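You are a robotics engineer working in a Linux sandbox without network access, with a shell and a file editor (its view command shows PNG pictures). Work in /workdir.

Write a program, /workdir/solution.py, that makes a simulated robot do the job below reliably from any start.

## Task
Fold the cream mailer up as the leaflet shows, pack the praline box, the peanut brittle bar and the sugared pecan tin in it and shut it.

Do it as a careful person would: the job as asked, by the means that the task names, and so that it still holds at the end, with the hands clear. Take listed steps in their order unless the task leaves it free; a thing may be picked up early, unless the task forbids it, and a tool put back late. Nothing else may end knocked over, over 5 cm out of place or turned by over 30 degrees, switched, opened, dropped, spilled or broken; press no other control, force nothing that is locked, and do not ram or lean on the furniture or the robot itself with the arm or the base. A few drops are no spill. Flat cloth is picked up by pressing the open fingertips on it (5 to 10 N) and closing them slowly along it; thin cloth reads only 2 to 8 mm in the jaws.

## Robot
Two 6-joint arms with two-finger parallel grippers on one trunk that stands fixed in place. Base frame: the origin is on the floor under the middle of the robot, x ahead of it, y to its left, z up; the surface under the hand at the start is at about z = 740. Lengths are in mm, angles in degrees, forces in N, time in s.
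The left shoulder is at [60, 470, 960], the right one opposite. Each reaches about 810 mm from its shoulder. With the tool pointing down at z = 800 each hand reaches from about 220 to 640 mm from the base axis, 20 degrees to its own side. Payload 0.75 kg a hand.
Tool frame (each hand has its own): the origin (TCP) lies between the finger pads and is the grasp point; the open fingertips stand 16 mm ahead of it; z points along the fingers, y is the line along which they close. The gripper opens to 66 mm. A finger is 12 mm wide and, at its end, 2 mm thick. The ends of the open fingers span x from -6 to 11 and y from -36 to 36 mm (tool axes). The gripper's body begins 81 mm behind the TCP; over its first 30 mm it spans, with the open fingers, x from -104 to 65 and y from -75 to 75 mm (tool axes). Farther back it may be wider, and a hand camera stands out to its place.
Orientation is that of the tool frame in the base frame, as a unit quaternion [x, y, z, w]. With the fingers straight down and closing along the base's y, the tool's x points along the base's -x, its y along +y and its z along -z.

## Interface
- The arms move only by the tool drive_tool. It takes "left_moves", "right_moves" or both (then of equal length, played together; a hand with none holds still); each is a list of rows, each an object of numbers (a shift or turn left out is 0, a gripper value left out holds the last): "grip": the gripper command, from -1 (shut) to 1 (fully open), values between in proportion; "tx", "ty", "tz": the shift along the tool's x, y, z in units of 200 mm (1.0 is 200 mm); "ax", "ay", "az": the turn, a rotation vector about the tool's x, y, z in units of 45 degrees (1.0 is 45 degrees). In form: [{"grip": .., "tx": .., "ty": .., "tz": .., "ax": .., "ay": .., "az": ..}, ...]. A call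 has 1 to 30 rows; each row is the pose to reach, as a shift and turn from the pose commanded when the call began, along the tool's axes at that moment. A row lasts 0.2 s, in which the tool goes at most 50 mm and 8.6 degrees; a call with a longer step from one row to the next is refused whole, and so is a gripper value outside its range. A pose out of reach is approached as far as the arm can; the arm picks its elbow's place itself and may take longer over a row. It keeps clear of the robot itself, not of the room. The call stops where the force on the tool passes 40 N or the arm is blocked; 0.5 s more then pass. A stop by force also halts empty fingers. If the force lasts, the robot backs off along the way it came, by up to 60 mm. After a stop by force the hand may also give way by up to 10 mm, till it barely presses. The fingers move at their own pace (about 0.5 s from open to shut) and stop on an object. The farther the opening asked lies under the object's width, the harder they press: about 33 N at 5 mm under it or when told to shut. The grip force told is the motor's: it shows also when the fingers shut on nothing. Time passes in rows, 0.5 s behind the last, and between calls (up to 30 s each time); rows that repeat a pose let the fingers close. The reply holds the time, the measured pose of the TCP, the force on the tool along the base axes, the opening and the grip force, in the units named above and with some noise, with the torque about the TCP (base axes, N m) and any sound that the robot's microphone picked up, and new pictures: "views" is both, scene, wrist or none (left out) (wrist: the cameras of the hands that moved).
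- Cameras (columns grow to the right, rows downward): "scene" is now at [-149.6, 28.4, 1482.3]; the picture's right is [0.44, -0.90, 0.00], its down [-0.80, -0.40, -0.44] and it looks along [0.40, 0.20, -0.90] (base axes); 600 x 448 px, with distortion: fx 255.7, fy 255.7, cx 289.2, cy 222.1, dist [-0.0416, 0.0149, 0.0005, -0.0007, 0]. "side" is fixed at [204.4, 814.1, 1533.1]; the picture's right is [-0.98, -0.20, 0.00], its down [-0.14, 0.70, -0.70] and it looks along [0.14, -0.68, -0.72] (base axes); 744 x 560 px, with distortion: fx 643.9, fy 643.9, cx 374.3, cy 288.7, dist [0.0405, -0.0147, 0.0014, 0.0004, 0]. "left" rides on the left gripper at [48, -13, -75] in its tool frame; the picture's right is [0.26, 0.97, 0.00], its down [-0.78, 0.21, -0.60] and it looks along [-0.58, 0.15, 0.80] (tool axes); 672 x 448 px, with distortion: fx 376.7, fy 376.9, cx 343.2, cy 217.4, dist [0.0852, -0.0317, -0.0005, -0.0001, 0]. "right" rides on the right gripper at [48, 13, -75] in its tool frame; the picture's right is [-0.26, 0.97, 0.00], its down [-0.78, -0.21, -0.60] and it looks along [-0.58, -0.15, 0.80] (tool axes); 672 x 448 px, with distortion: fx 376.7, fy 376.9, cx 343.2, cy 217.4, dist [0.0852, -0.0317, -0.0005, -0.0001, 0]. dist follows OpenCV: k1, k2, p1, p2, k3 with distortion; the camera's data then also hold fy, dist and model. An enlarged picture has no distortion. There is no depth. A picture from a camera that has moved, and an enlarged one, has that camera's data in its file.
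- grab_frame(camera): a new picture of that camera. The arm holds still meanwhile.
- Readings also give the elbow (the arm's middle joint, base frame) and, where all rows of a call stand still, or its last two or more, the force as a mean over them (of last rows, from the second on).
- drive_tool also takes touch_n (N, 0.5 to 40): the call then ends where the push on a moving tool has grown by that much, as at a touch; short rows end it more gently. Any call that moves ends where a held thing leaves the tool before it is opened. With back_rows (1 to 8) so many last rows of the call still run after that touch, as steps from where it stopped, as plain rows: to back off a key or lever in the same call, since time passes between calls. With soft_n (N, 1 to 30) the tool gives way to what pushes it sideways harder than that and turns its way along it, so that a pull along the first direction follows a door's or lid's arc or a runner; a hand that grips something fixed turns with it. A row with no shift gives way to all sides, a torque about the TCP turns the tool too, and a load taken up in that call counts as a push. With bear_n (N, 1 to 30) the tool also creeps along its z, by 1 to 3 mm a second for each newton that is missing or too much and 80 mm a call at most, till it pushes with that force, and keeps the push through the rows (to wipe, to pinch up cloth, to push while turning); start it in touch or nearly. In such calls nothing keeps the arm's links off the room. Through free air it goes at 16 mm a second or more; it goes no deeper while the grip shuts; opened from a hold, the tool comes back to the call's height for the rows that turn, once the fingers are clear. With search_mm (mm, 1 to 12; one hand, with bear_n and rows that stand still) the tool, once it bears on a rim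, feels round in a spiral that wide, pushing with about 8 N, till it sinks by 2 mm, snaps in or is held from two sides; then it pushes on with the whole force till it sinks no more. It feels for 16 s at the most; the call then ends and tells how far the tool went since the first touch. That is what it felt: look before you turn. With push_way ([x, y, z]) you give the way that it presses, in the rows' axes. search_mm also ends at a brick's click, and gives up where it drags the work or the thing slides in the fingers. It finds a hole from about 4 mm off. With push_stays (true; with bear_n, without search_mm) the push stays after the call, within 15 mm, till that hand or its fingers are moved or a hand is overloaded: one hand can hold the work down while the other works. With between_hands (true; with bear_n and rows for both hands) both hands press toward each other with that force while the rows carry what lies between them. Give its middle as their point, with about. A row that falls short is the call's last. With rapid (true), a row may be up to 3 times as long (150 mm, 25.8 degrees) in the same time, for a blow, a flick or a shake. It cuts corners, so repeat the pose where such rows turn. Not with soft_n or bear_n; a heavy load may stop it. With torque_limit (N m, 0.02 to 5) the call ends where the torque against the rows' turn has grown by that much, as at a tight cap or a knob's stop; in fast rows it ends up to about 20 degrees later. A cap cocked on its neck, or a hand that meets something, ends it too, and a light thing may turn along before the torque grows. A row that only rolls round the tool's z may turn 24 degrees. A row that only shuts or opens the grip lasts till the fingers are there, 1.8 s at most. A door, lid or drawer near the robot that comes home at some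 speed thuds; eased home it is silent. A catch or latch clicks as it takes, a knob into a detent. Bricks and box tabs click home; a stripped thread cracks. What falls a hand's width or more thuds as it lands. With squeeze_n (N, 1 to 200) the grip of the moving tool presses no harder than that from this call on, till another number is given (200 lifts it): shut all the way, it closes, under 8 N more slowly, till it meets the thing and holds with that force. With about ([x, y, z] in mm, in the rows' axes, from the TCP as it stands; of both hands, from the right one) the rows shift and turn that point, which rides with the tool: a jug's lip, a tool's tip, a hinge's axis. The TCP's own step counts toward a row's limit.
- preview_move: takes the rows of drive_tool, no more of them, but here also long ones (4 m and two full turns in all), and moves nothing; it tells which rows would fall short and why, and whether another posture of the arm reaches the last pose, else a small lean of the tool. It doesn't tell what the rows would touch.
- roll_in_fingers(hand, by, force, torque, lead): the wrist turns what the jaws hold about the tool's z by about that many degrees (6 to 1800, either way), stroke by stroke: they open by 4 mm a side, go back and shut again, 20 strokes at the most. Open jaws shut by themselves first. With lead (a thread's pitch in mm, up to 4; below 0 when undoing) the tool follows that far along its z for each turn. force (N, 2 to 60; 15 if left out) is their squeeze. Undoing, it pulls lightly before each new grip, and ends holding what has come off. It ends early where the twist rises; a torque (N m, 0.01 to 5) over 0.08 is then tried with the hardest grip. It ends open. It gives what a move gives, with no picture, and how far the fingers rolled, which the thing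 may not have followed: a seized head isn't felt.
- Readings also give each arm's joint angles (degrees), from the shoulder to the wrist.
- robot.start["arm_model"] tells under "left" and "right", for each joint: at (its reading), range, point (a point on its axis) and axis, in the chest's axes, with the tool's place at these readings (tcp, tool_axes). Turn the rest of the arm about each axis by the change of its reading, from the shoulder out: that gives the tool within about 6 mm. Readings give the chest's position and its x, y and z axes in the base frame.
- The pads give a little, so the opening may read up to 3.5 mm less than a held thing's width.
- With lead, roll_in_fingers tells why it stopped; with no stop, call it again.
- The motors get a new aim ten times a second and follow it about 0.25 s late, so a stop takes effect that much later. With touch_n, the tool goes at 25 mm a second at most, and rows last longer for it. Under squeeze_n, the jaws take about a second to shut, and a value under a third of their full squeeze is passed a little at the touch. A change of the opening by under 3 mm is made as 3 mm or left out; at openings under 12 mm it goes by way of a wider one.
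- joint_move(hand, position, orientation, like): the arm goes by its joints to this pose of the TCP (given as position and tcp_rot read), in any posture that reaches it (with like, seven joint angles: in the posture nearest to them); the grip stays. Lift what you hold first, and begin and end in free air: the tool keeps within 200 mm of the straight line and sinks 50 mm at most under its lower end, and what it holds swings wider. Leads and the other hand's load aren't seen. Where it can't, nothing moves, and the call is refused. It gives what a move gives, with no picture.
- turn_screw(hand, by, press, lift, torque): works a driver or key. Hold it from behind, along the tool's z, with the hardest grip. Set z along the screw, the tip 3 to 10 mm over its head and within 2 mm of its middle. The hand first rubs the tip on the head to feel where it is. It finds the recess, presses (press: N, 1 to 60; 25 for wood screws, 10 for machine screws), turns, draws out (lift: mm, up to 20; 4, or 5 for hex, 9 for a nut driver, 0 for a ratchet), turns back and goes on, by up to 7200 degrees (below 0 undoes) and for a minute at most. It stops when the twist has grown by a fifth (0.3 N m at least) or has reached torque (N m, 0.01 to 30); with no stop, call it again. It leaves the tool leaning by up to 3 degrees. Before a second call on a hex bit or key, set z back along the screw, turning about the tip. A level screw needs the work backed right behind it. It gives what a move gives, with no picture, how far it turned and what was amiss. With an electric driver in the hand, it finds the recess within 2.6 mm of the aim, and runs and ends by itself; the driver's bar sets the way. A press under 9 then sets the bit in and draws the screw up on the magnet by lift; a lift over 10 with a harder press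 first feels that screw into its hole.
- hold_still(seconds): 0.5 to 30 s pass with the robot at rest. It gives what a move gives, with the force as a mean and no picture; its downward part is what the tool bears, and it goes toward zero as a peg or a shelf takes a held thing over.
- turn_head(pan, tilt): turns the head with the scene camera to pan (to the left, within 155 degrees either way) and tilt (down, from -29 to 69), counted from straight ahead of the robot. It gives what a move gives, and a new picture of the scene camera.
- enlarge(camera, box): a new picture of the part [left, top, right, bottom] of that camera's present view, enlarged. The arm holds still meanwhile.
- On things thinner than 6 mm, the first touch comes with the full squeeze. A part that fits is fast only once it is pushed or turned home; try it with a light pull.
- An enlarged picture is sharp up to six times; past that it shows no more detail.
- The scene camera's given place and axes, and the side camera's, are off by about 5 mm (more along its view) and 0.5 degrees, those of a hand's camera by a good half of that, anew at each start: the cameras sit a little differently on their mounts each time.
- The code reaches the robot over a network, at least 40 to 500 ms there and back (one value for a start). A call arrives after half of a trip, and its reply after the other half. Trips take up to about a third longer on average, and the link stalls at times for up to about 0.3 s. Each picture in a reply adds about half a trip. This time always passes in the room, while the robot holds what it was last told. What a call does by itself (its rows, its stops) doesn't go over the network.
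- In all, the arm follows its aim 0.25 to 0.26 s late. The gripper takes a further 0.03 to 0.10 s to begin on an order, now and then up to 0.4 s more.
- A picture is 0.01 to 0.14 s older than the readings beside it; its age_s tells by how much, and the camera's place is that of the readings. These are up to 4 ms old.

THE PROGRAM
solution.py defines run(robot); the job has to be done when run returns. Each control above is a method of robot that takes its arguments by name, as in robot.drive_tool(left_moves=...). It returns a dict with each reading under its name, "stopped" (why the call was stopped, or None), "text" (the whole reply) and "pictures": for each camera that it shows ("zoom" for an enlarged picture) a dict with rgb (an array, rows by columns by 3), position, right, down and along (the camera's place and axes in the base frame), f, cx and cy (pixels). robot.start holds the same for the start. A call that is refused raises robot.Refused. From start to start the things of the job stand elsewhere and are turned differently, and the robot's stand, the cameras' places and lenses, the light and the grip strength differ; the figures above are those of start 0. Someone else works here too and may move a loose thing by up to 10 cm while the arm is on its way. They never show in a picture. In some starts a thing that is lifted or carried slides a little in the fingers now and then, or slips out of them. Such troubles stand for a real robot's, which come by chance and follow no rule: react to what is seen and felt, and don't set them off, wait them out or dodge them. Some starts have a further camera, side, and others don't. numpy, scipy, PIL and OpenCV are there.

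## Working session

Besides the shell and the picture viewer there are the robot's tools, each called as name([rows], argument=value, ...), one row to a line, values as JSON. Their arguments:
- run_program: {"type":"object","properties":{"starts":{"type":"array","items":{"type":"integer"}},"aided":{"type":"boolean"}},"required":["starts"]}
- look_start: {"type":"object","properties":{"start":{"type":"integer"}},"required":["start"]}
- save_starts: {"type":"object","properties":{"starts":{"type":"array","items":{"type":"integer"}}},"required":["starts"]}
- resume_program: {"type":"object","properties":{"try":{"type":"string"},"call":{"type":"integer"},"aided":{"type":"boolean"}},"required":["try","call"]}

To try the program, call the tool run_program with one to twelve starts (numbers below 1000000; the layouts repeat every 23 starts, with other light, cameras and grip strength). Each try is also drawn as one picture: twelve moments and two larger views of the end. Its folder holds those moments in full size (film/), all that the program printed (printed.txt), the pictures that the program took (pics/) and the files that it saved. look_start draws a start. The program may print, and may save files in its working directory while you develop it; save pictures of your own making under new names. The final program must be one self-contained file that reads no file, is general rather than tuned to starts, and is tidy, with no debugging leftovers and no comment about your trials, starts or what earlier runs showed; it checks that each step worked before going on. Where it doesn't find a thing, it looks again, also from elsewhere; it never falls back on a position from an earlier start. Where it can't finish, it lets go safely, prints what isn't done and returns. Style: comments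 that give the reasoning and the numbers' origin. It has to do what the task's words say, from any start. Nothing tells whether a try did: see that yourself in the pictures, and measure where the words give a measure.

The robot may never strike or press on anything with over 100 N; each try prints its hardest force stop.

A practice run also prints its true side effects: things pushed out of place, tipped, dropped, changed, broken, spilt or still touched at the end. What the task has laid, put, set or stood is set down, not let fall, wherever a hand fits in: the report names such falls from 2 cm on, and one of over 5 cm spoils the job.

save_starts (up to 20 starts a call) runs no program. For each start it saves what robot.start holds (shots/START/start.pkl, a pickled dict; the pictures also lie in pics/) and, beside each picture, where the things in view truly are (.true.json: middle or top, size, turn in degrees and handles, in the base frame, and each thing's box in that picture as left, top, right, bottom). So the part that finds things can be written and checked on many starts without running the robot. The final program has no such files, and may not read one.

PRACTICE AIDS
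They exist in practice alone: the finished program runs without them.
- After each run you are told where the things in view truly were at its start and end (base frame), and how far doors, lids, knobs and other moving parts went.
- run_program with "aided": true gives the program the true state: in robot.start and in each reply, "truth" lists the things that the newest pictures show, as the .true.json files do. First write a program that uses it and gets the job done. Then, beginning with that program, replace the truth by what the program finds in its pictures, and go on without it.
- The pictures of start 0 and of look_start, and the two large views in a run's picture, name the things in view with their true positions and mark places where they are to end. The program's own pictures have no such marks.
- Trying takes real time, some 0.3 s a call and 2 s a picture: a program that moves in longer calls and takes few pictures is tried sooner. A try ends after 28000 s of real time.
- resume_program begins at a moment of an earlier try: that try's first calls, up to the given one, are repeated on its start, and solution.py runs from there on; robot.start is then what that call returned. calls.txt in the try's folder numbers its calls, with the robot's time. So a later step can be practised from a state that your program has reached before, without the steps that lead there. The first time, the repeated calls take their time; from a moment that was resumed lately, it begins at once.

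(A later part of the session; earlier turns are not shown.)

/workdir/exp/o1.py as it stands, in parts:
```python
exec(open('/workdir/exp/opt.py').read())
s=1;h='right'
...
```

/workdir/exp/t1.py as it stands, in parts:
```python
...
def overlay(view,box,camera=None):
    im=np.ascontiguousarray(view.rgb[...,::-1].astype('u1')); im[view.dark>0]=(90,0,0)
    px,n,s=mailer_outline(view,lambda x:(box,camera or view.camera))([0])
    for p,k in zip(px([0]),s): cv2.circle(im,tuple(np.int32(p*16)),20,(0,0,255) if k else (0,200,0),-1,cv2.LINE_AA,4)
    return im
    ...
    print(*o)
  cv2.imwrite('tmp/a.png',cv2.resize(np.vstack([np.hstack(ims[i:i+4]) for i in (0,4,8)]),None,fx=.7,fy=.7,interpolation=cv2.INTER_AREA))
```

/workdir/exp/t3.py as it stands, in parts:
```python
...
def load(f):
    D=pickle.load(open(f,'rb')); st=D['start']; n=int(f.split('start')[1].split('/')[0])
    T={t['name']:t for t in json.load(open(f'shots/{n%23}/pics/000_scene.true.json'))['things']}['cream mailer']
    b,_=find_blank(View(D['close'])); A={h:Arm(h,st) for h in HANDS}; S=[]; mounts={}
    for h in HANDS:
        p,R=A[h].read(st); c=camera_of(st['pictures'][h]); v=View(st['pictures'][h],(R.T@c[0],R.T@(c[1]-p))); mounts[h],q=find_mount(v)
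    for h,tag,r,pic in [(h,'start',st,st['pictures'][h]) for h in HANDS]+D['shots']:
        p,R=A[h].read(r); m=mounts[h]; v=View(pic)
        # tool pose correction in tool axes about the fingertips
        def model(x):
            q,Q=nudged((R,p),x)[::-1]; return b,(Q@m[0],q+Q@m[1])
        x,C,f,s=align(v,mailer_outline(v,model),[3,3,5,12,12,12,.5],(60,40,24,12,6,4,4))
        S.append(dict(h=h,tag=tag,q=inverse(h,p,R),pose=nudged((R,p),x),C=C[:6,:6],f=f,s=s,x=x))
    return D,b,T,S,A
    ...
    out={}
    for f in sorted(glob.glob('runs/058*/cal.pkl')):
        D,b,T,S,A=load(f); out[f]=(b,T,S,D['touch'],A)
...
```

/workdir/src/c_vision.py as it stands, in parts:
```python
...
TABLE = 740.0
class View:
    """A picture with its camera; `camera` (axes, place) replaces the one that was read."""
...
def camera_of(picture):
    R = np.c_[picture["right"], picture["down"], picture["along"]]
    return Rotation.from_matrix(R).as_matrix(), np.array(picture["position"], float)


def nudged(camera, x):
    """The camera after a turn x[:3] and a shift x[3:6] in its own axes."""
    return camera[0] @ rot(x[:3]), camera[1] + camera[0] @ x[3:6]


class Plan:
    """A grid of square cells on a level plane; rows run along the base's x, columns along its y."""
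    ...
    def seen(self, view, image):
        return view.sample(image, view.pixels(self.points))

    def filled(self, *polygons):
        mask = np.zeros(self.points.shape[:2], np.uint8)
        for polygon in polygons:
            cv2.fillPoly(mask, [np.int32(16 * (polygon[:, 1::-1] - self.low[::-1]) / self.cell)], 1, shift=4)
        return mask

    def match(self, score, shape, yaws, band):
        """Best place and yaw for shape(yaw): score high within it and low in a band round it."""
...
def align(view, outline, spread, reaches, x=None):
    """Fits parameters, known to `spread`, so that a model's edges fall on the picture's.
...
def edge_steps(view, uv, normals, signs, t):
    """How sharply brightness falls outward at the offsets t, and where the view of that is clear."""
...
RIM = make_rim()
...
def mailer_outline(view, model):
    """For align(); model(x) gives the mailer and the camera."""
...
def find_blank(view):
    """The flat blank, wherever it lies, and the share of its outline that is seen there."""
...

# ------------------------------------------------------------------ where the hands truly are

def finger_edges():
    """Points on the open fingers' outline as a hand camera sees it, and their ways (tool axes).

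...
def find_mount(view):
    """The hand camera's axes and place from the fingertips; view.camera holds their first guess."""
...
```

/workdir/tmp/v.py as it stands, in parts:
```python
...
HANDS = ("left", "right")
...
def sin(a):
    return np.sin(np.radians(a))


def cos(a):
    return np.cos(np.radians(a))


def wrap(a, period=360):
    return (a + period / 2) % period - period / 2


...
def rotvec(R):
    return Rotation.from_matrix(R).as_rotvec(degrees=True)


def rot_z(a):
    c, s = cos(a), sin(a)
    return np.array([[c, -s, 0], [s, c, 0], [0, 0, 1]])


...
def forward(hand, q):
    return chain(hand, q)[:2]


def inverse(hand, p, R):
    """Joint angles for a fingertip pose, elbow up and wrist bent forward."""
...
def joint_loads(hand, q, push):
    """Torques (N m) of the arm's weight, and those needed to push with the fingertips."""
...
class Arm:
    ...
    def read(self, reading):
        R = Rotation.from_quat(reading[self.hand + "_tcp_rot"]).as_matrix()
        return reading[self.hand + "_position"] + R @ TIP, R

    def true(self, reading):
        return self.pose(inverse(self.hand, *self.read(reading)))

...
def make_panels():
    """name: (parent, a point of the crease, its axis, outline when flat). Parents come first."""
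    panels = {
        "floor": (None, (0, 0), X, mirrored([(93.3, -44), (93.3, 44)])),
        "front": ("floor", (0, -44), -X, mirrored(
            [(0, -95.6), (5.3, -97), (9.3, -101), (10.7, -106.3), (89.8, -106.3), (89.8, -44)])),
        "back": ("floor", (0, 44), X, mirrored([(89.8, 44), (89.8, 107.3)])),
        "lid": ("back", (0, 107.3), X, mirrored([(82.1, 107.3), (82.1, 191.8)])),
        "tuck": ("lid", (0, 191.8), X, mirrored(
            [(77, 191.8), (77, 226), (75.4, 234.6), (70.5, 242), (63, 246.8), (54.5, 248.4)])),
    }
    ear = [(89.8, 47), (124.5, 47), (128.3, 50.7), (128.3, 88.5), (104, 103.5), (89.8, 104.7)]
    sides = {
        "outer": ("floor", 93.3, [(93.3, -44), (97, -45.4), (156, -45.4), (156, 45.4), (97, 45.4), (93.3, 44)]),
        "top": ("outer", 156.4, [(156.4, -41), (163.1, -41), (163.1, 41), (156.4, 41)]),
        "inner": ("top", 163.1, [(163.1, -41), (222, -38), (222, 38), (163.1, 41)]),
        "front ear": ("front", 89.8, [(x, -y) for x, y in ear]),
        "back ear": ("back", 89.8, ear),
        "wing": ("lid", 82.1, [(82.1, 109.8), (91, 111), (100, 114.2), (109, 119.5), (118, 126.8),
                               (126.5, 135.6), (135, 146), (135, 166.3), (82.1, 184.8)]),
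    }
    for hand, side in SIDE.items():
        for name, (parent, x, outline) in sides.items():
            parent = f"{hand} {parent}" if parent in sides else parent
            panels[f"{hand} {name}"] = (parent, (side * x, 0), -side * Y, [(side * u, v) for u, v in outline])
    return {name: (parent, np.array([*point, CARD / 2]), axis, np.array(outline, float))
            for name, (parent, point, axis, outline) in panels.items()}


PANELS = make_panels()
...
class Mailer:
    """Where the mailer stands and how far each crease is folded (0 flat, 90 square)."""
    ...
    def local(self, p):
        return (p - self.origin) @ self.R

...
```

```bash
cd /workdir; cat > exp/t4.py <<'E'
import sys,time,glob; sys.path.insert(0,'/workdir/tmp')
from v import *
import pickle,json
np.set_printoptions(precision=2,suppress=True,linewidth=200)
out=pickle.load(open('tmp/cal.pkl','rb'))
FLEX=int(sys.argv[1])
for f,(b,T,S,touch,A) in out.items():
  for h in HANDS:
    SS=[s for s in S if s['h']==h and (h=='left' or s['tag']!='start')]
    def tool(x,q):
        w=joint_loads(h,q,np.zeros(3))[0]
        return forward(h,q+x[:6]+FLEX*x[9:15]*w)
    def err(x,s):
        p,R=tool(x,s['q']); Q,q=s['pose']; W=rot_z(x[8]); q=b.origin+[x[6],x[7],0]+W@(q-b.origin); Q=W@Q
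        return np.r_[rotvec(Q.T@R),Q.T@(p-q)]
    def res(x):
        o=[x[:6]/[1.5,1.5,1.5,1.5,1.5,4],x[6:9]/[20,20,2],x[9:]/.3]
        for s in SS: o.append(np.linalg.solve(np.linalg.cholesky(s['C']+np.diag([.1,.1,.1,.4,.4,.4])**2),err(x,s)))
        return np.concatenate(o)
    o=least_squares(res,np.zeros(15),loss='soft_l1'); x=o.x; E=np.array([err(x,s) for s in SS])
    print(f[9:17],h[0],len(SS),x[:6],x[9:]*FLEX,'blank',b.origin[:2]+x[6:8]-T['centre'][:2],round(b.yaw+x[8]-T['yaw'],1),'rms',np.sqrt(np.median(E**2,0))*1.48,round(o.cost))
    if len(sys.argv)>2:
        for tag in sorted({t[1] for t in touch if t[0]==h}):
            print('    touch',tag,np.array([tool(x,inverse(h,*A[h].read(t[4])))[0][2]-743 for t in touch if t[0]==h and t[1]==tag][:8]),np.array([t[4][h+'_contact_force'][2] for t in touch if t[0]==h and t[1]==tag][:8]))
E
python3 exp/t4.py 0 t; python3 exp/t4.py 1
```

```text
start0/c l 12 [ 0.38  0.75 -0.55 -1.87  0.14 -1.94] [0. 0. 0. 0. 0. 0.] blank [1.6  1.85] -0.1 rms [0.29 0.3  0.17 0.97 0.44 0.89] 41
    touch (0, -15, -90) [ 8.28  2.14 -1.66 -2.04 -2.13 -1.96 -2.2  -1.85] [ 1.6  2.2  7.  11.9 16.6 18.4 23.9  1.8]
    touch (10, 0, 0) [ 5.08 -0.65 -1.94 -2.06 -1.93 -2.13 -1.79 -1.54] [ 2.   2.4 11.3 17.2 21.  24.4 27.5  4. ]
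    touch (30, 0, 90) [4.33 1.53 0.92 0.97 1.03 0.8  0.88 1.28] [ 2.7  6.2 14.1 18.1 22.5 25.4 29.1  5.2]
start0/c r 8 [ 0.95  0.35 -0.43 -0.24 -0.39  1.69] [0. 0. 0. 0. 0. 0.] blank [  8.3  -17.21] -0.2 rms [0.13 0.28 0.17 1.11 0.65 0.63] 18
    touch (0, -15, -90) [ 5.23  0.12 -1.07 -0.96 -1.05 -1.04 -1.32 -0.94] [ 0.9  1.7  5.2  5.1  6.4 10.8 14.1  1.8]
    touch (10, 0, 0) [ 6.79 -0.65 -1.02 -1.08 -1.09 -1.17 -1.09 -1.03] [ 1.7  2.7  9.8  5.6  9.  10.5 13.3  0.9]
    touch (30, 0, 90) [9.54 4.25 2.19 2.28 2.04 1.91 1.76 2.26] [ 3.1  2.2  5.1  8.1 11.1 12.  16.7  2.4]
start13/ l 11 [ 0.03  0.29 -0.14 -0.73 -1.32  0.37] [0. 0. 0. 0. 0. 0.] blank [6.49 2.17] 0.7 rms [0.13 0.53 0.17 2.36 0.69 0.84] 52
    touch (0, -15, -90) [ 8.78  3.06 -0.35 -0.53 -0.5  -0.57 -0.32 -0.44] [ 1.1  2.3  5.9 12.4 16.5 18.7 24.2  1.9]
    touch (10, 0, 0) [ 8.08  1.55 -0.43 -0.42 -0.57 -0.46 -0.39 -0.21] [ 1.3  2.   9.4 14.6 18.9 20.6 24.   1.6]
    touch (30, 0, 90) [7.73 2.68 2.55 2.38 2.23 2.36 2.13 2.83] [ 2.7  3.4 10.5 15.2 19.  21.7 27.1  4.8]
start13/ r 7 [ 0.55  0.57 -0.83  1.5  -0.68  1.44] [0. 0. 0. 0. 0. 0.] blank [ 10.57 -14.21] 1.1 rms [0.44 0.69 0.15 1.52 3.1  1.78] 33
    touch (0, -15, -90) [ 7.18  0.86 -0.33 -0.53 -0.53 -0.22 -0.52 -0.18] [ 2.3  2.2  4.2 10.1 11.1 14.1 18.9  2.1]
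    touch (10, 0, 0) [ 5.18 -0.26 -0.5  -0.77 -0.77 -0.63 -0.83 -0.55] [ 1.9  1.2  7.7  8.9 11.9 11.9 17.9 -0.4]
    touch (30, 0, 90) [12.06  6.07  2.69  2.58  2.47  2.64  2.5   2.95] [ 1.4  2.4  6.   8.5 12.2 14.8 19.2  1.2]
start21/ l 6 [ 0.21  0.42 -0.63  0.53 -1.43  2.75] [0. 0. 0. 0. 0. 0.] blank [ 2.39 -3.48] -0.5 rms [0.34 0.24 0.15 2.3  1.06 0.82] 27
    touch (30, 0, 90) [12.01  7.71  1.79  1.59  1.32  1.31  1.34  1.49] [ 2.8  1.8  3.1  4.8  8.7 10.2 13.  -0.8]
start21/ r 12 [-0.14 -0.    0.63  0.04 -0.44  2.2 ] [0. 0. 0. 0. 0. 0.] blank [-0.85 -5.14] -0.2 rms [0.33 0.4  0.17 1.01 0.94 1.67] 49
    touch (0, -15, -90) [ 6.32  0.25 -0.64 -0.54 -0.73 -0.86 -0.68 -0.41] [ 2.9  2.   9.7 16.9 22.  32.2 31.2  5.4]
    touch (10, 0, 0) [ 5.92  0.75 -0.83 -0.82 -0.79 -0.88 -0.94 -0.71] [ 2.8  2.  12.7 19.7 22.8 27.1 30.1  4.3]
    touch (30, 0, 90) [7.38 2.3  2.27 1.83 1.99 1.85 1.75 2.3 ] [ 2.5  4.  11.7 18.5 23.8 28.2 33.5  4.6]
start4/c l 10 [-0.08  0.46 -0.88  1.01 -0.62 -0.18] [0. 0. 0. 0. 0. 0.] blank [ 4.15 -2.74] 0.3 rms [0.25 0.28 0.11 1.79 0.95 1.35] 34
    touch (0, -15, -90) [ 9.76  2.32 -1.41 -1.39 -1.28 -1.56 -1.24 -1.03] [ 1.3  2.5  6.3 12.2 12.9 16.4 21.8  1.7]
    touch (10, 0, 0) [10.71  4.67 -0.9  -1.1  -1.27 -1.49 -1.59 -1.17] [ 1.   1.4  2.1  8.7 13.5 16.2 23.2  1. ]
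    touch (30, 0, 90) [10.76  5.09  2.31  2.22  1.88  2.08  1.97  2.26] [ 2.4  3.2  7.4  9.7 13.5 19.6 23.   1.6]
start4/c r 11 [ 0.28  0.4  -0.53  0.98 -0.93  4.48] [0. 0. 0. 0. 0. 0.] blank [ 12.29 -14.18] 1.2 rms [0.27 0.49 0.15 1.52 1.32 1.45] 37
    touch (0, -15, -90) [ 7.91  2.4  -1.42 -1.4  -1.28 -1.18 -1.24 -1.15] [ 2.4  2.4  6.6  9.5 11.4 14.4 21.6  1.2]
    touch (10, 0, 0) [ 9.06  3.55 -1.47 -1.57 -1.68 -1.65 -1.74 -1.44] [ 1.3  2.3  3.9 10.2 14.4 16.2 24.9  2.2]
    touch (30, 0, 90) [9.4  4.65 1.87 1.74 1.41 1.49 1.48 1.89] [ 2.   3.7  5.7  9.8 14.1 17.  22.9  1.2]
start8/c l 11 [ 0.25  0.66 -0.65  0.79 -0.63 -4.64] [0. 0. 0. 0. 0. 0.] blank [-0.38 -2.26] -0.5 rms [0.21 0.31 0.1  0.85 1.33 1.45] 71
    touch (0, -15, -90) [ 6.63 -0.3  -1.2  -1.1  -1.19 -1.19 -1.09 -1.1 ] [ 2.4  1.8  9.2 12.5 20.6 20.4 24.4  2.1]
    touch (10, 0, 0) [ 8.15  1.11 -1.09 -1.29 -1.26 -1.34 -1.29 -1.15] [ 2.2  1.6 10.1 15.1 17.4 18.2 23.9  2.2]
    touch (30, 0, 90) [8.28 2.11 1.77 1.62 2.   1.66 1.95 2.02] [ 2.6  3.3  9.8 12.7 17.5 21.6 26.9  4.4]
start8/c r 11 [ 0.57  0.94 -1.57 -0.18  0.09  2.09] [0. 0. 0. 0. 0. 0.] blank [ 14.09 -16.4 ] 0.3 rms [0.42 0.31 0.2  0.85 2.11 1.17] 47
    touch (0, -15, -90) [ 8.29  1.45 -2.68 -2.97 -2.98 -2.97 -3.05 -2.86] [ 2.4  1.9  4.8  6.6  8.9 10.3 16.8  0.7]
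    touch (10, 0, 0) [ 8.9   2.05 -2.8  -2.9  -2.55 -2.69 -2.85 -2.55] [ 2.4  1.1  6.1  8.7 10.1 12.7 15.2  0.4]
    touch (30, 0, 90) [10.15  3.86  1.02  1.12  0.82  0.69  0.6   0.84] [ 1.2  2.4  6.4  6.6 11.2 14.9 19.3  1.8]
start9/c l 4 [-0.02  0.01  0.58 -1.71 -0.21 -0.36] [0. 0. 0. 0. 0. 0.] blank [2.5  6.58] 0.4 rms [0.28 0.17 0.25 0.71 2.   0.87] 10
    touch (30, 0, 90) [5.69 3.33 3.44 3.39 3.12 3.12 3.   3.47] [ 1.9  4.6  6.8  9.4 12.4 15.  16.6  2.7]
start9/c r 11 [ 0.88  0.53 -0.09 -4.1   1.27  2.99] [0. 0. 0. 0. 0. 0.] blank [  0.26 -10.26] -0.0 rms [0.2  0.46 0.21 1.87 1.85 1.51] 61
    touch (0, -15, -90) [ 7.63  2.13 -0.68 -0.66 -0.75 -0.82 -1.3  -0.87] [ 2.7  2.4 11.8 16.3 20.5 25.1 27.2  4.2]
    touch (10, 0, 0) [ 5.09 -1.   -1.22 -1.43 -1.26 -1.24 -1.51 -0.93] [ 2.4  1.8 14.6 21.9 25.3 30.7 35.5  8.8]
    touch (30, 0, 90) [3.27 1.72 1.36 1.23 1.01 1.19] [ 2.2  7.7 19.  22.7 26.8 30.5]
start0/c l 12 [ 0.39  1.03 -0.75 -1.91  0.15 -1.91] [ 0.   -0.03  0.02 -0.16 -0.01 -0.03] blank [2.01 1.54] -0.1 rms [0.31 0.26 0.16 0.89 0.45 0.98] 40
start0/c r 8 [ 0.94  0.14 -0.18 -0.2  -0.38  1.67] [ 0.    0.02 -0.06  0.17 -0.03  0.01] blank [  8.12 -17.38] -0.2 rms [0.12 0.26 0.17 1.12 0.62 0.54] 18
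start13/ l 11 [ 0.02  0.46 -1.03 -0.75 -1.42  0.34] [-0.   -0.04  0.33 -0.08 -0.7   0.06] blank [6.   2.83] 0.6 rms [0.14 0.53 0.18 2.16 1.08 0.93] 49
start13/ r 7 [ 0.57  1.77 -1.9   1.33 -0.74  1.4 ] [-0.   -0.12  0.23 -0.92 -0.12 -0.08] blank [ 11.78 -13.42] 1.2 rms [0.32 0.35 0.15 1.46 1.88 1.16] 28
start21/ l 6 [ 0.2   0.3   0.28  0.56 -1.37  2.72] [-0.    0.02 -0.25 -0.09 -0.31 -0.07] blank [ 2.31 -3.58] -0.5 rms [0.41 0.24 0.15 2.12 0.82 0.85] 26
start21/ r 12 [-0.16 -0.35  0.29  0.14 -0.65  2.06] [ 0.    0.05  0.19  0.05 -1.02  0.05] blank [-1.19 -5.28] -0.2 rms [0.31 0.24 0.23 0.89 0.95 1.15] 41
start4/c l 10 [-0.08  0.89 -1.36  0.99 -0.64 -0.18] [-0.   -0.04  0.12 -0.09 -0.4   0.04] blank [ 4.39 -3.05] 0.3 rms [0.28 0.27 0.11 1.61 0.81 1.23] 33
start4/c r 11 [ 0.29  0.96 -0.74  0.87 -0.92  4.46] [ 0.   -0.05 -0.   -0.65 -0.21 -0.02] blank [ 13.12 -13.56] 1.2 rms [0.28 0.32 0.14 1.18 1.33 1.27] 34
start8/c l 11 [ 0.25  0.53 -1.06  0.76 -0.68 -4.62] [ 0.    0.01  0.15 -0.05 -0.08  0.02] blank [-0.49 -1.95] -0.5 rms [0.21 0.3  0.1  0.78 1.35 1.21] 70
start8/c r 11 [ 0.54  1.67 -1.84 -0.18  0.14  2.02] [-0.   -0.07 -0.   -0.05 -0.48 -0.06] blank [ 15.13 -15.6 ] 0.4 rms [0.36 0.25 0.13 1.04 1.59 1.2 ] 43
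start9/c l 4 [ 0.02  1.05  0.05 -1.79 -0.31 -0.22] [-0.   -0.1   0.1   0.02  0.08 -0.05] blank [2.9  5.95] 0.4 rms [0.23 0.2  0.22 0.5  1.72 0.6 ] 9
start9/c r 11 [ 0.9   1.02 -1.28 -4.17  1.17  3.05] [ 0.   -0.08  0.38 -0.09 -0.15  0.02] blank [  0.41 -10.31] -0.0 rms [0.23 0.39 0.26 1.51 1.53 1.58] 55
```

```bash
cd /workdir; cat > exp/t5.py <<'E'
import sys; sys.path.insert(0,'/workdir/exp')
from t3 import *
from t1 import overlay
ims=[]; acc=[]
for f in sorted(glob.glob('runs/058*/cal.pkl')):
    D,b,T,S,A=load(f); st=D['start']; mounts={}
    for h in HANDS:
        p,R=A[h].read(st); c=camera_of(st['pictures'][h]); mounts[h],q=find_mount(View(st['pictures'][h],(R.T@c[0],R.T@(c[1]-p))))
    for s,(h,tag,r,pic) in zip(S,[(h,'start',st,st['pictures'][h]) for h in HANDS]+D['shots']):
        Q,q=s['pose']; m=mounts[h]; v=View(pic,(Q@m[0],q+Q@m[1]))
        if 'start4' in f and h=='left' and tag!='start': ims.append(overlay(v,b))
        px,n,sg=mailer_outline(v,lambda x:(b,v.camera))([0]); uv=px([0]); t=np.arange(-5,5.1,.5); E,_=edge_steps(v,uv,n,sg,t); ok=E.sum(1)>10
        e=uv+n*((E@t)/(E.sum(1)+1e-9)-s['x'][6]*0)[:,None]
        def ground(u):
            k=cv2.undistortPoints(((u-v.centre)/v.f).reshape(-1,1,2),np.eye(3),v.dist).reshape(-1,2); d=np.c_[k,np.ones(len(k))]@v.camera[0].T
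            return b.local(v.camera[1]+d*(741.5-v.camera[1][2])/d[:,2:])[:,:2]
        a,c=ground(uv[ok]),ground(e[ok]); acc.append(np.c_[a,c-a])
acc=np.vstack(acc); from scipy.spatial import cKDTree
i=cKDTree(RIM[1]).query(acc[:,:2])[1]
im=np.full((1150,1400,3),255,'u1'); pr=lambda p:(int(700+3*p[0]),int(790-3*p[1]))
for P in PANELS.values(): cv2.polylines(im,[np.array([pr(p) for p in P[3]])],True,(180,180,180))
for k in np.unique(i):
    if (i==k).sum()>3:
        d=np.median(acc[i==k,2:]@RIM[2][k]); cv2.line(im,pr(RIM[1][k]),pr(RIM[1][k]+10*d*RIM[2][k]),(0,0,255),2)
cv2.imwrite('tmp/b.png',im)
cv2.imwrite('tmp/a.png',cv2.resize(np.vstack([np.hstack(ims[i:i+3]) for i in (0,3,6)]),None,fx=.7,fy=.7,interpolation=cv2.INTER_AREA))
E
python3 exp/t5.py
```

```text
(no output)
```

View /workdir/tmp/a.png

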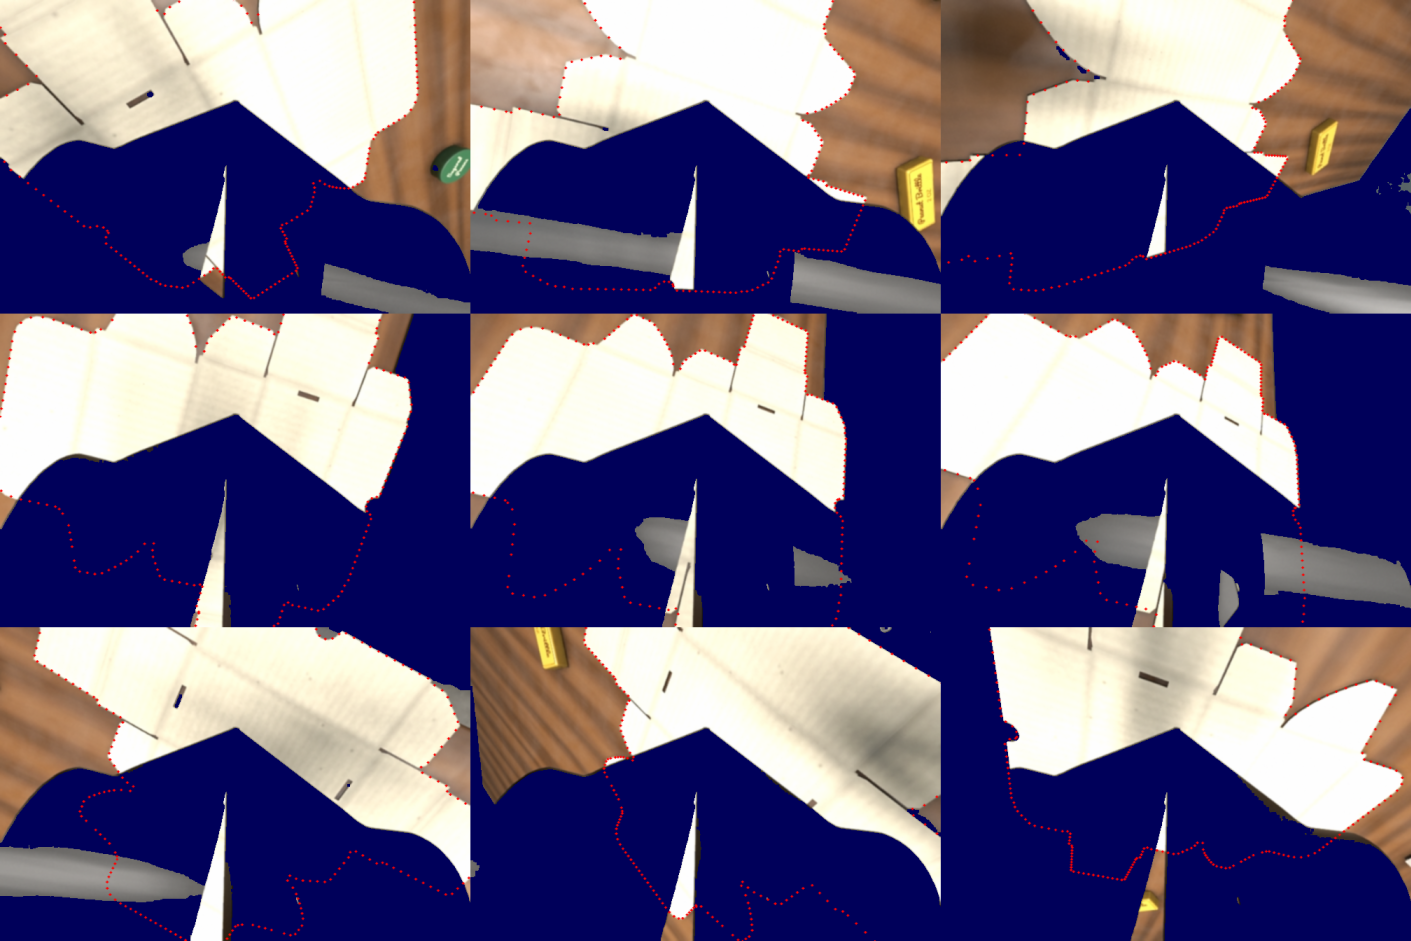

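View /workdir/tmp/b.png

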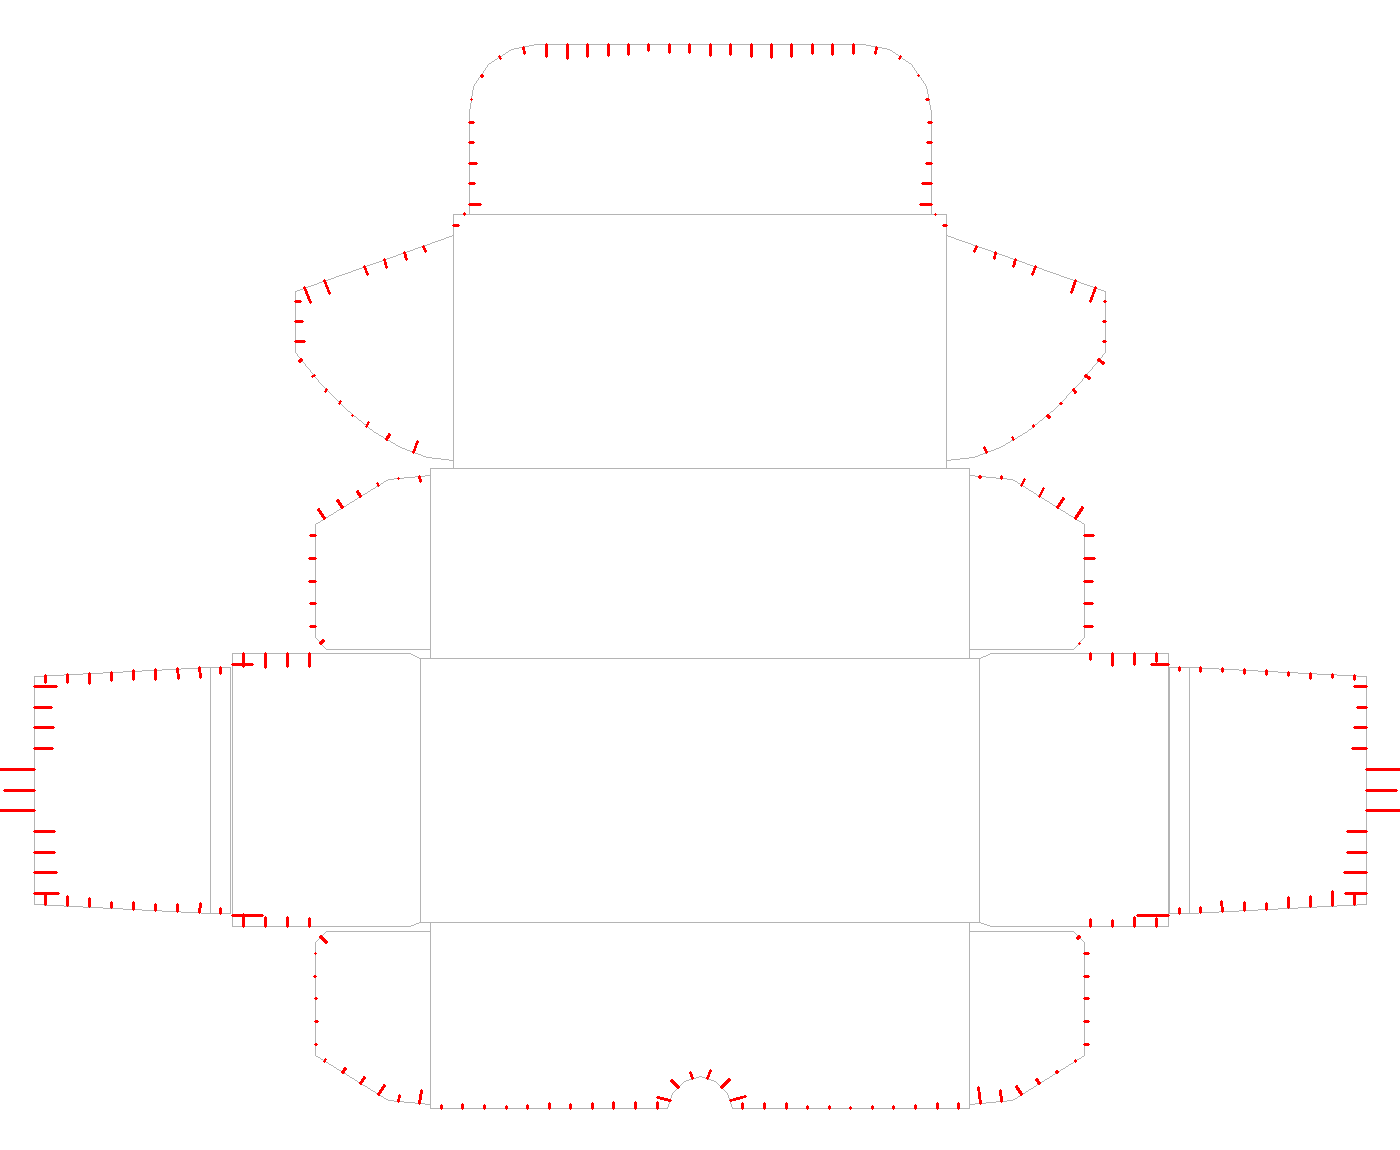

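```bash
cd /workdir
python3 - <<'E'
import re
s=open('/workdir/src/b_mailer.py').read()
s=s.replace("(63, 246.8), (54.5, 248.4)","(63, 246.7), (54.5, 248.1)").replace("(77, 191.8), (77, 226)","(76.8, 191.8), (76.9, 226)")
s=s.replace("(124.5, 47), (128.3, 50.7), (128.3, 88.5), (104, 103.5), (89.8, 104.7)","(124.7, 47.2), (128.5, 51), (128.5, 88.7), (104, 103.3), (89.8, 104.4)")
s=s.replace("(97, -45.4), (156, -45.4), (156, 45.4), (97, 45.4)","(97, -45.1), (155.4, -45.1), (155.4, 45.1), (97, 45.1)")
s=s.replace("[(156.4, -41), (163.1, -41), (163.1, 41), (156.4, 41)]","[(155.4, -40.8), (163.1, -40.8), (163.1, 40.8), (155.4, 40.8)]")
s=s.replace("[(163.1, -41), (222, -38), (222, 38), (163.1, 41)]","[(163.1, -40.8), (221.4, -37.7), (221.4, -10), (224, -8),\n                                 (224, 8), (221.4, 10), (221.4, 37.7), (163.1, 40.8)]")
s=s.replace("(0, -95.6), (5.3, -97), (9.3, -101), (10.7, -106.3), (89.8, -106.3)","(0, -95.3), (5.5, -96.7), (9.7, -100.8), (11.2, -106.2), (89.8, -106.2)")
s=s.replace("(135, 146), (135, 166.3), (82.1, 184.8)","(134.8, 146), (134.8, 165.9), (82.1, 184.6)")
open('/workdir/src/b_mailer.py','w').write(s)
s=open('/workdir/src/c_vision.py').read()
s=s.replace('''

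# ------------------------------------------------------------------ where the hands truly are
''','''

# ------------------------------------------------------------------ seeing the other things

ITEM_HEIGHT = 16.0
# Length, width, and the wrapper's range of hue and least saturation. The table's hue is 20 to 33.
ITEMS = {"praline box": (95, 50, (-45, 13), 0.12),
         "peanut brittle bar": (100, 40, (37, 66), 0.36),
         "sugared pecan tin": (53, 53, (72, 185), 0.14)}


def item_outline(name, yaw=0):
    length, width = ITEMS[name][:2]
    if length == width:
        a = np.arange(0, 360, 15)
        return np.c_[cos(a), sin(a)] * width / 2
    return np.array([[1, 1], [-1, 1], [-1, -1], [1, -1]]) * [length / 2, width / 2] @ rot_z(yaw)[:2, :2].T


def colour_score(view, hues, saturation):
    hue, strength, _ = cv2.split(cv2.cvtColor(view.rgb / 255, cv2.COLOR_RGB2HSV))
    within = np.ptp(hues) / 2 - abs(wrap(hue - np.mean(hues)))
    return np.clip(np.minimum(within / 3, (strength - saturation) / 0.05), -1, 1) * (1 - view.dark)


def find_item(view, name, low, high, z=TABLE):
    """Middle of the item's foot, its yaw, and how well it fits (1 at best); it stands at height z."""
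    score, middle = colour_score(view, *ITEMS[name][2:]), z + ITEM_HEIGHT / 2
    round_one = ITEMS[name][0] == ITEMS[name][1]
    plan = Plan(low, high, 3, middle)
    _, centre, yaw = plan.match(plan.seen(view, score), lambda yaw: [item_outline(name, yaw)],
                                [0] if round_one else range(0, 180, 10), 10)
    # Seen on the plane through its middle, the top and the foot are shifted opposite ways.
    sight = centre - view.camera[1]
    shift = sight[:2] / sight[2] * ITEM_HEIGHT / 2

    def shape(yaw):
        both = np.vstack([item_outline(name, yaw) + shift, item_outline(name, yaw) - shift])
        return [cv2.convexHull(np.float32(both))[:, 0]]

    plan = Plan(centre - 80, centre + 80, 1, middle)
    fit, centre, yaw = plan.match(plan.seen(view, score), shape, [0] if round_one else yaw + np.arange(-12, 13, 1.5), 6)
    return np.r_[centre[:2], z], yaw, fit


def hull_of(plan, mask):
    """The convex outline of the mask's biggest patch, in the base frame."""
    count, labels, stats, _ = cv2.connectedComponentsWithStats(mask)
    if count < 2:
        return None
    cells = np.argwhere(labels == 1 + stats[1:, cv2.CC_STAT_AREA].argmax())
    return cv2.convexHull(np.float32(cells * plan.cell + plan.low))[:, 0].astype(float)


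def depth_in(polygon, points):
    """How far inside a convex polygon each point lies; below 0 outside."""
    sides = np.roll(polygon, -1, 0) - polygon
    inward = sides[:, ::-1] * [-1, 1] / np.linalg.norm(sides, axis=1)[:, None]
    inward *= np.sign(cv2.contourArea(np.float32(polygon), True))
    return (np.asarray(points)[..., :2] @ inward.T - (polygon * inward).sum(1)).min(-1)


def blank_shape(box):
    return [box.origin[:2] + panel[3] @ box.R[:2, :2].T for panel in PANELS.values()]


def find_table(view, blank):
    """Outlines of the table top, as far as it is seen, and of the part that the leaflet hides."""
    plan = Plan((150, -700), (900, 700), 2)
    opened = lambda mask, size: cv2.morphologyEx(np.uint8(mask), cv2.MORPH_OPEN, np.ones((size, size)))
    on_blank = cv2.dilate(plan.filled(*blank_shape(blank)), np.ones((5, 5)))
    wood = opened(plan.seen(view, colour_score(view, (8, 42), 0.2)) > 0, 3)
    white = plan.seen(view, np.minimum(view.light - 0.6, -colour_score(view, (0, 360), 0.33))) > 0
    leaflet = cv2.morphologyEx(np.uint8(white & (on_blank == 0) & (plan.points[..., 0] > 500)), cv2.MORPH_CLOSE, np.ones((5, 5)))
    table = hull_of(plan, opened(wood | on_blank | leaflet, 9))
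    return table, hull_of(plan, opened(leaflet, 4))


# ------------------------------------------------------------------ where the hands truly are
''')
open('/workdir/src/c_vision.py','w').write(s)
E
cat > exp/t6.py <<'E'
import sys,time,glob; sys.path.insert(0,'/workdir/tmp')
from v import *
import pickle,json
np.set_printoptions(precision=1,suppress=True,linewidth=200)
ims=[]
L=[(int(f.split('start')[1].split('/')[0]),pickle.load(open(f,'rb'))['wide']) for f in sorted(glob.glob('runs/058*/cal.pkl'))]
if len(sys.argv)>1: L=[(n,pickle.load(open(f'shots/{n}/start.pkl','rb'))['pictures']['scene']) for n in range(23)]
for n,pic in L:
    T={t['name']:t for c in ('side','left','right','scene') for f in glob.glob(f'shots/{n%23}/pics/000_{c}.true.json') for t in json.load(open(f))['things']}
    v=View(pic); b,_=find_blank(v); m=T['cream mailer']
    bt=Mailer(m['centre'][:2]+[740],rot_z(m['yaw'])); v0=v.camera
    v.camera=(v0[0],v0[1]+bt.origin-b.origin); x=align(v,mailer_outline(v,lambda x:(bt,nudged(v0,x))),[.5,.5,.5,4,4,7,.5],(16,8,4,4))[0]; v.camera=nudged(v0,x)
    t0=time.time(); table,leaf=find_table(v,bt); o=[n]
    plan=Plan((150,-700),(900,700),2.3); im=np.ascontiguousarray(plan.seen(v,v.rgb)[...,::-1].astype('u1'))
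    dr=lambda P,c:cv2.polylines(im,[np.int32((P[:,::-1]-plan.low[::-1])/plan.cell)],True,c,1)
    dr(table,(0,255,0)); dr(leaf,(255,0,0))
    for k in ITEMS:
        c,yaw,fit=find_item(v,k,(170,-600),(760,600)); dr(item_outline(k,yaw)+c[:2],(255,255,0))
        o+=['|',c[:2]-T[k]['centre'][:2],round(wrap(yaw-T[k]['yaw'],180)) if 'tin' not in k else '',round(float(fit),2)] if k in T else ['| ?']
    print(*o,round(time.time()-t0,2)); ims.append(im[::-1,::-1])
ims=ims[:6] if len(sys.argv)<2 else [ims[i] for i in eval(sys.argv[1])]
cv2.imwrite('tmp/a.png',np.vstack([np.hstack(ims[i:i+3]) for i in range(0,len(ims),3)]))
E
cat src/a_motion.py src/b_mailer.py src/c_vision.py > tmp/v.py; python3 exp/t6.py "[0,1,2]"; python3 exp/t6.py
```

```text
0 | [-2. -4.] 0 0.81 | [4. 2.] 1 0.85 | [4. 0.]  0.67 0.19
1 | [-3. -4.] 2 0.73 | [4. 2.] 0 0.83 | [3. 1.]  0.74 0.16
2 | [ 3. -1.] 1 0.81 | [ 1. -1.] -1 0.83 | [-2.  1.]  0.8 0.14
3 | [ 1. -2.] 1 0.75 | [0. 0.] 0 0.64 | [1. 2.]  0.78 0.14
4 | [ 1. -4.] 2 0.8 | [0. 2.] 0 0.81 | [-6.  0.]  0.58 0.14
5 | [ 1. -1.] -1 0.71 | [-1.  2.] -1 0.85 | [-2.  2.]  0.77 0.14
6 | [2. 0.] 2 0.83 | [1. 0.] 1 0.81 | [0. 0.]  0.74 0.14
7 | [-2.  0.] 0 0.86 | [0. 1.] 0 0.76 | [ 2. -1.]  0.76 0.14
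8 | [ 4. -3.] 0 0.83 | [ 0. -1.] 0 0.74 | [-1.  2.]  0.72 0.14
9 | [ 0. -4.] 2 0.85 | [-1.  3.] -3 0.76 | [1. 2.]  0.77 0.15
10 | [-1.  0.] 0 0.81 | [1. 3.] 0 0.86 | [1. 3.]  0.77 0.14
11 | [ 4. -2.] 1 0.82 | [0. 2.] 0 0.84 | [1. 0.]  0.73 0.14
12 | [ 1. -2.] 0 0.83 | [1. 0.] 0 0.83 | [1. 0.]  0.79 0.14
13 | [ 9. 29.] -70 0.38 | [-408.  336.] -88 0.35 | [0. 0.]  0.78 0.13
14 | [-6. -3.] 16 0.36 | [3. 2.] 0 0.81 | [4. 1.]  0.78 0.14
15 | [ 4. -1.] 0 0.83 | [1. 0.] 0 0.8 | [0. 0.]  0.7 0.13
16 | [-2. -2.] 0 0.82 | [ 4. -1.] 2 0.68 | [ 2. -1.]  0.86 0.14
17 | [ 1. -1.] -4 0.5 | [2. 2.] 2 0.82 | [1. 1.]  0.7 0.15
18 | [ 4. -1.] 0 0.8 | [0. 2.] 2 0.76 | [0. 1.]  0.73 0.14
19 | [ 3. -2.] 0 0.85 | [0. 1.] -1 0.81 | [0. 2.]  0.83 0.15
20 | [ 2. -1.] 0 0.87 | [0. 1.] -1 0.76 | [-2.  0.]  0.84 0.14
21 | [-2. -1.] 1 0.85 | [5. 1.] 1 0.8 | [ 4. -1.]  0.81 0.13
22 | [ 1. -2.] 2 0.87 | [-1.  1.] -2 0.84 | [1. 1.]  0.74 0.14
0 | [-1. -4.] 2 0.9 | [4. 2.] 0 0.85 | [3. 1.]  0.71 0.14
13 | [18. 21.] -78 0.4 | [ 1. -1.] 0 0.82 | [-1.  1.]  0.78 0.14
21 | [-3. -3.] 0 0.91 | [5. 1.] 0 0.89 | [ 4. -1.]  0.84 0.15
4 | [ 1. -3.] -1 0.86 | [-1.  2.] -4 0.73 | [-3.  1.]  0.72 0.15
8 | [ 3. -3.] 0 0.88 | [-1.  0.] 0 0.8 | [-1.  2.]  0.75 0.15
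9 | [ 2. -3.] 2 0.88 | [-2.  2.] -2 0.86 | [0. 1.]  0.81 0.15
```

View /workdir/tmp/a.png

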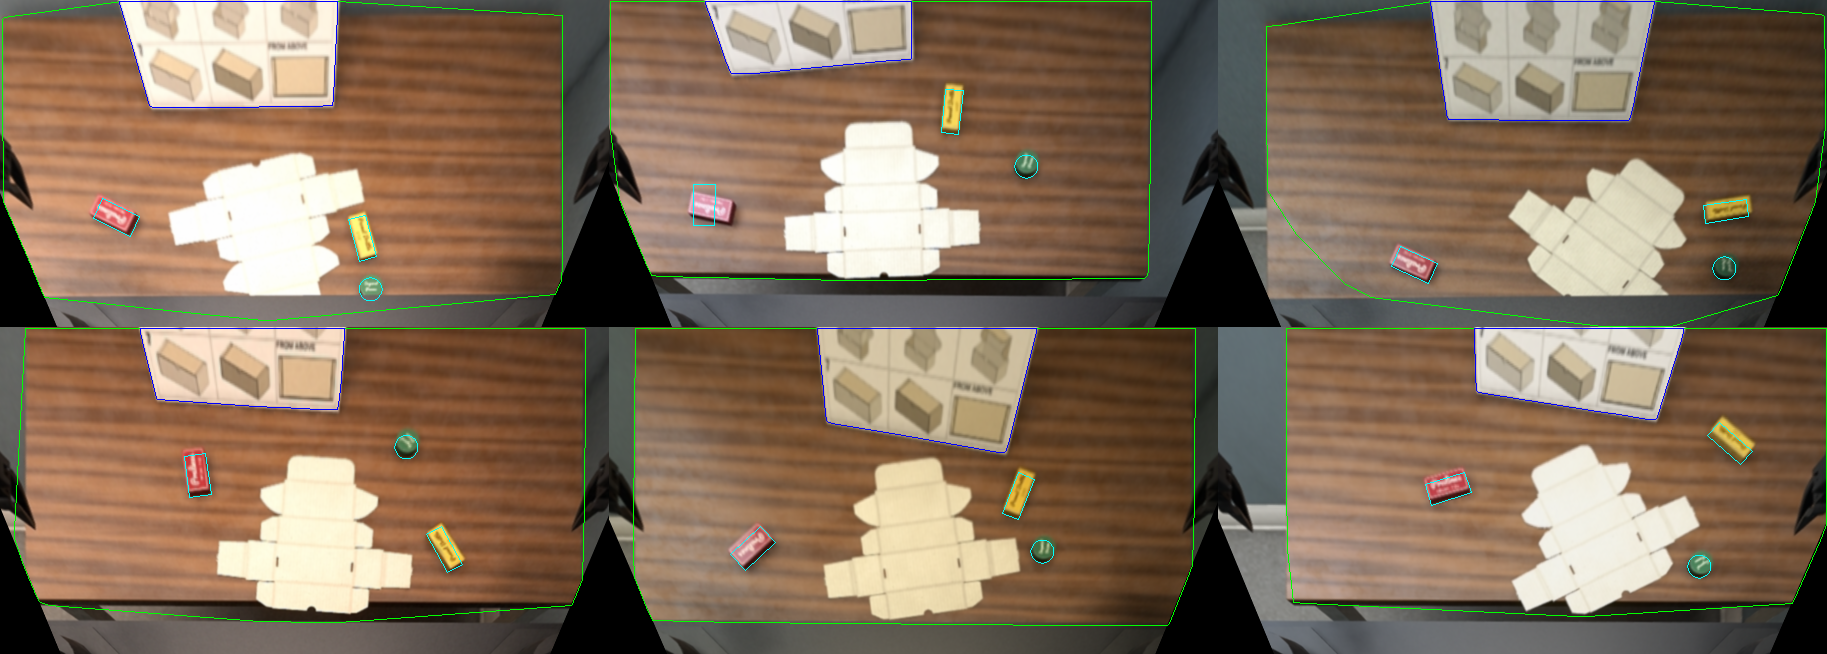

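```bash
cd /workdir; python3 - <<'E'
s=open('/workdir/src/c_vision.py').read()
s=s.replace("(95, 50, (-45, 13), 0.12)","(95, 50, (-85, 13), 0.1)")
s=s.replace('''    wood = opened(plan.seen(view, colour_score(view, (8, 42), 0.2)) > 0, 3)
''','''    wood, red = plan.seen(view, colour_score(view, (8, 42), 0.15)) > 0, plan.seen(view, view.rgb[..., 0])
    wood &= (red > 0.55 * np.median(red[wood])) & (on_blank == 0)       # the table's front face is darker
''').replace('''    table = hull_of(plan, opened(wood | on_blank | leaflet, 9))
''','''    table = hull_of(plan, opened(cv2.morphologyEx(np.uint8(wood), cv2.MORPH_CLOSE, np.ones((5, 5))), 9))
''')
open('/workdir/src/c_vision.py','w').write(s)
E
cat >> exp/t6.py <<'E'
E
sed -i 's/    print(\*o,round(time.time()-t0,2))/    xs=np.arange(150,900); o+=["foot",[int(xs[np.argmax(depth_in(leaf,np.c_[xs,xs*0+y])>0)]) for y in (-90,-50,0,50,90)],"edge",[int(xs[np.argmax(depth_in(table,np.c_[xs,xs*0+y])>0)]) for y in (-300,0,300)]]; print(*(o[:1]+o[-4:] if len(sys.argv)>1 else o))/' exp/t6.py
cat src/a_motion.py src/b_mailer.py src/c_vision.py > tmp/v.py; python3 exp/t6.py "[0,1,2]"; python3 exp/t6.py
```

```text
0 foot [150, 760, 692, 656, 654] edge [150, 524, 219]
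1 foot [658, 660, 664, 762, 845] edge [167, 151, 180]
2 foot [726, 726, 725, 744, 782] edge [268, 344, 150]
3 foot [150, 150, 689, 678, 682] edge [217, 217, 219]
4 foot [829, 709, 755, 803, 150] edge [270, 642, 150]
5 foot [691, 691, 691, 724, 754] edge [215, 491, 150]
6 foot [731, 651, 653, 656, 658] edge [150, 413, 217]
7 foot [648, 657, 667, 678, 150] edge [217, 217, 218]
8 foot [631, 637, 646, 724, 862] edge [172, 151, 186]
9 foot [717, 851, 150, 150, 150] edge [271, 150, 150]
10 foot [635, 636, 638, 639, 640] edge [219, 219, 219]
11 foot [679, 714, 788, 150, 150] edge [215, 219, 223]
12 foot [661, 666, 673, 150, 150] edge [219, 222, 224]
13 foot [150, 150, 150, 760, 756] edge [150, 589, 273]
14 foot [629, 635, 642, 650, 819] edge [217, 217, 217]
15 foot [618, 622, 630, 743, 150] edge [213, 532, 150]
16 foot [679, 658, 651, 645, 640] edge [222, 222, 221]
17 foot [720, 778, 850, 150, 150] edge [354, 150, 150]
18 foot [637, 633, 150, 150, 150] edge [196, 207, 218]
19 foot [691, 690, 689, 689, 689] edge [221, 224, 228]
20 foot [853, 629, 634, 639, 694] edge [150, 150, 226]
21 foot [644, 652, 663, 673, 681] edge [285, 150, 150]
22 foot [627, 625, 623, 623, 696] edge [217, 218, 221]
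0 | [-1. -4.] 2 0.9 | [4. 2.] 0 0.85 | [3. 1.]  0.71 foot [150, 660, 658, 657, 657] edge [219, 219, 219]
13 | [ 4. -2.] 4 0.61 | [ 1. -1.] 0 0.82 | [-1.  1.]  0.78 foot [150, 150, 150, 763, 759] edge [269, 270, 272]
21 | [-3. -3.] 0 0.91 | [5. 1.] 0 0.89 | [ 4. -1.]  0.84 foot [627, 627, 627, 627, 628] edge [220, 218, 217]
4 | [ 1. -3.] -1 0.86 | [-1.  2.] -4 0.73 | [-3.  1.]  0.72 foot [859, 713, 714, 717, 719] edge [269, 270, 272]
8 | [ 3. -3.] 0 0.88 | [-1.  0.] 0 0.8 | [-1.  2.]  0.75 foot [632, 639, 648, 657, 664] edge [196, 158, 192]
9 | [ 2. -3.] 2 0.88 | [-2.  2.] -2 0.86 | [0. 1.]  0.81 foot [722, 728, 736, 744, 751] edge [271, 271, 272]
```

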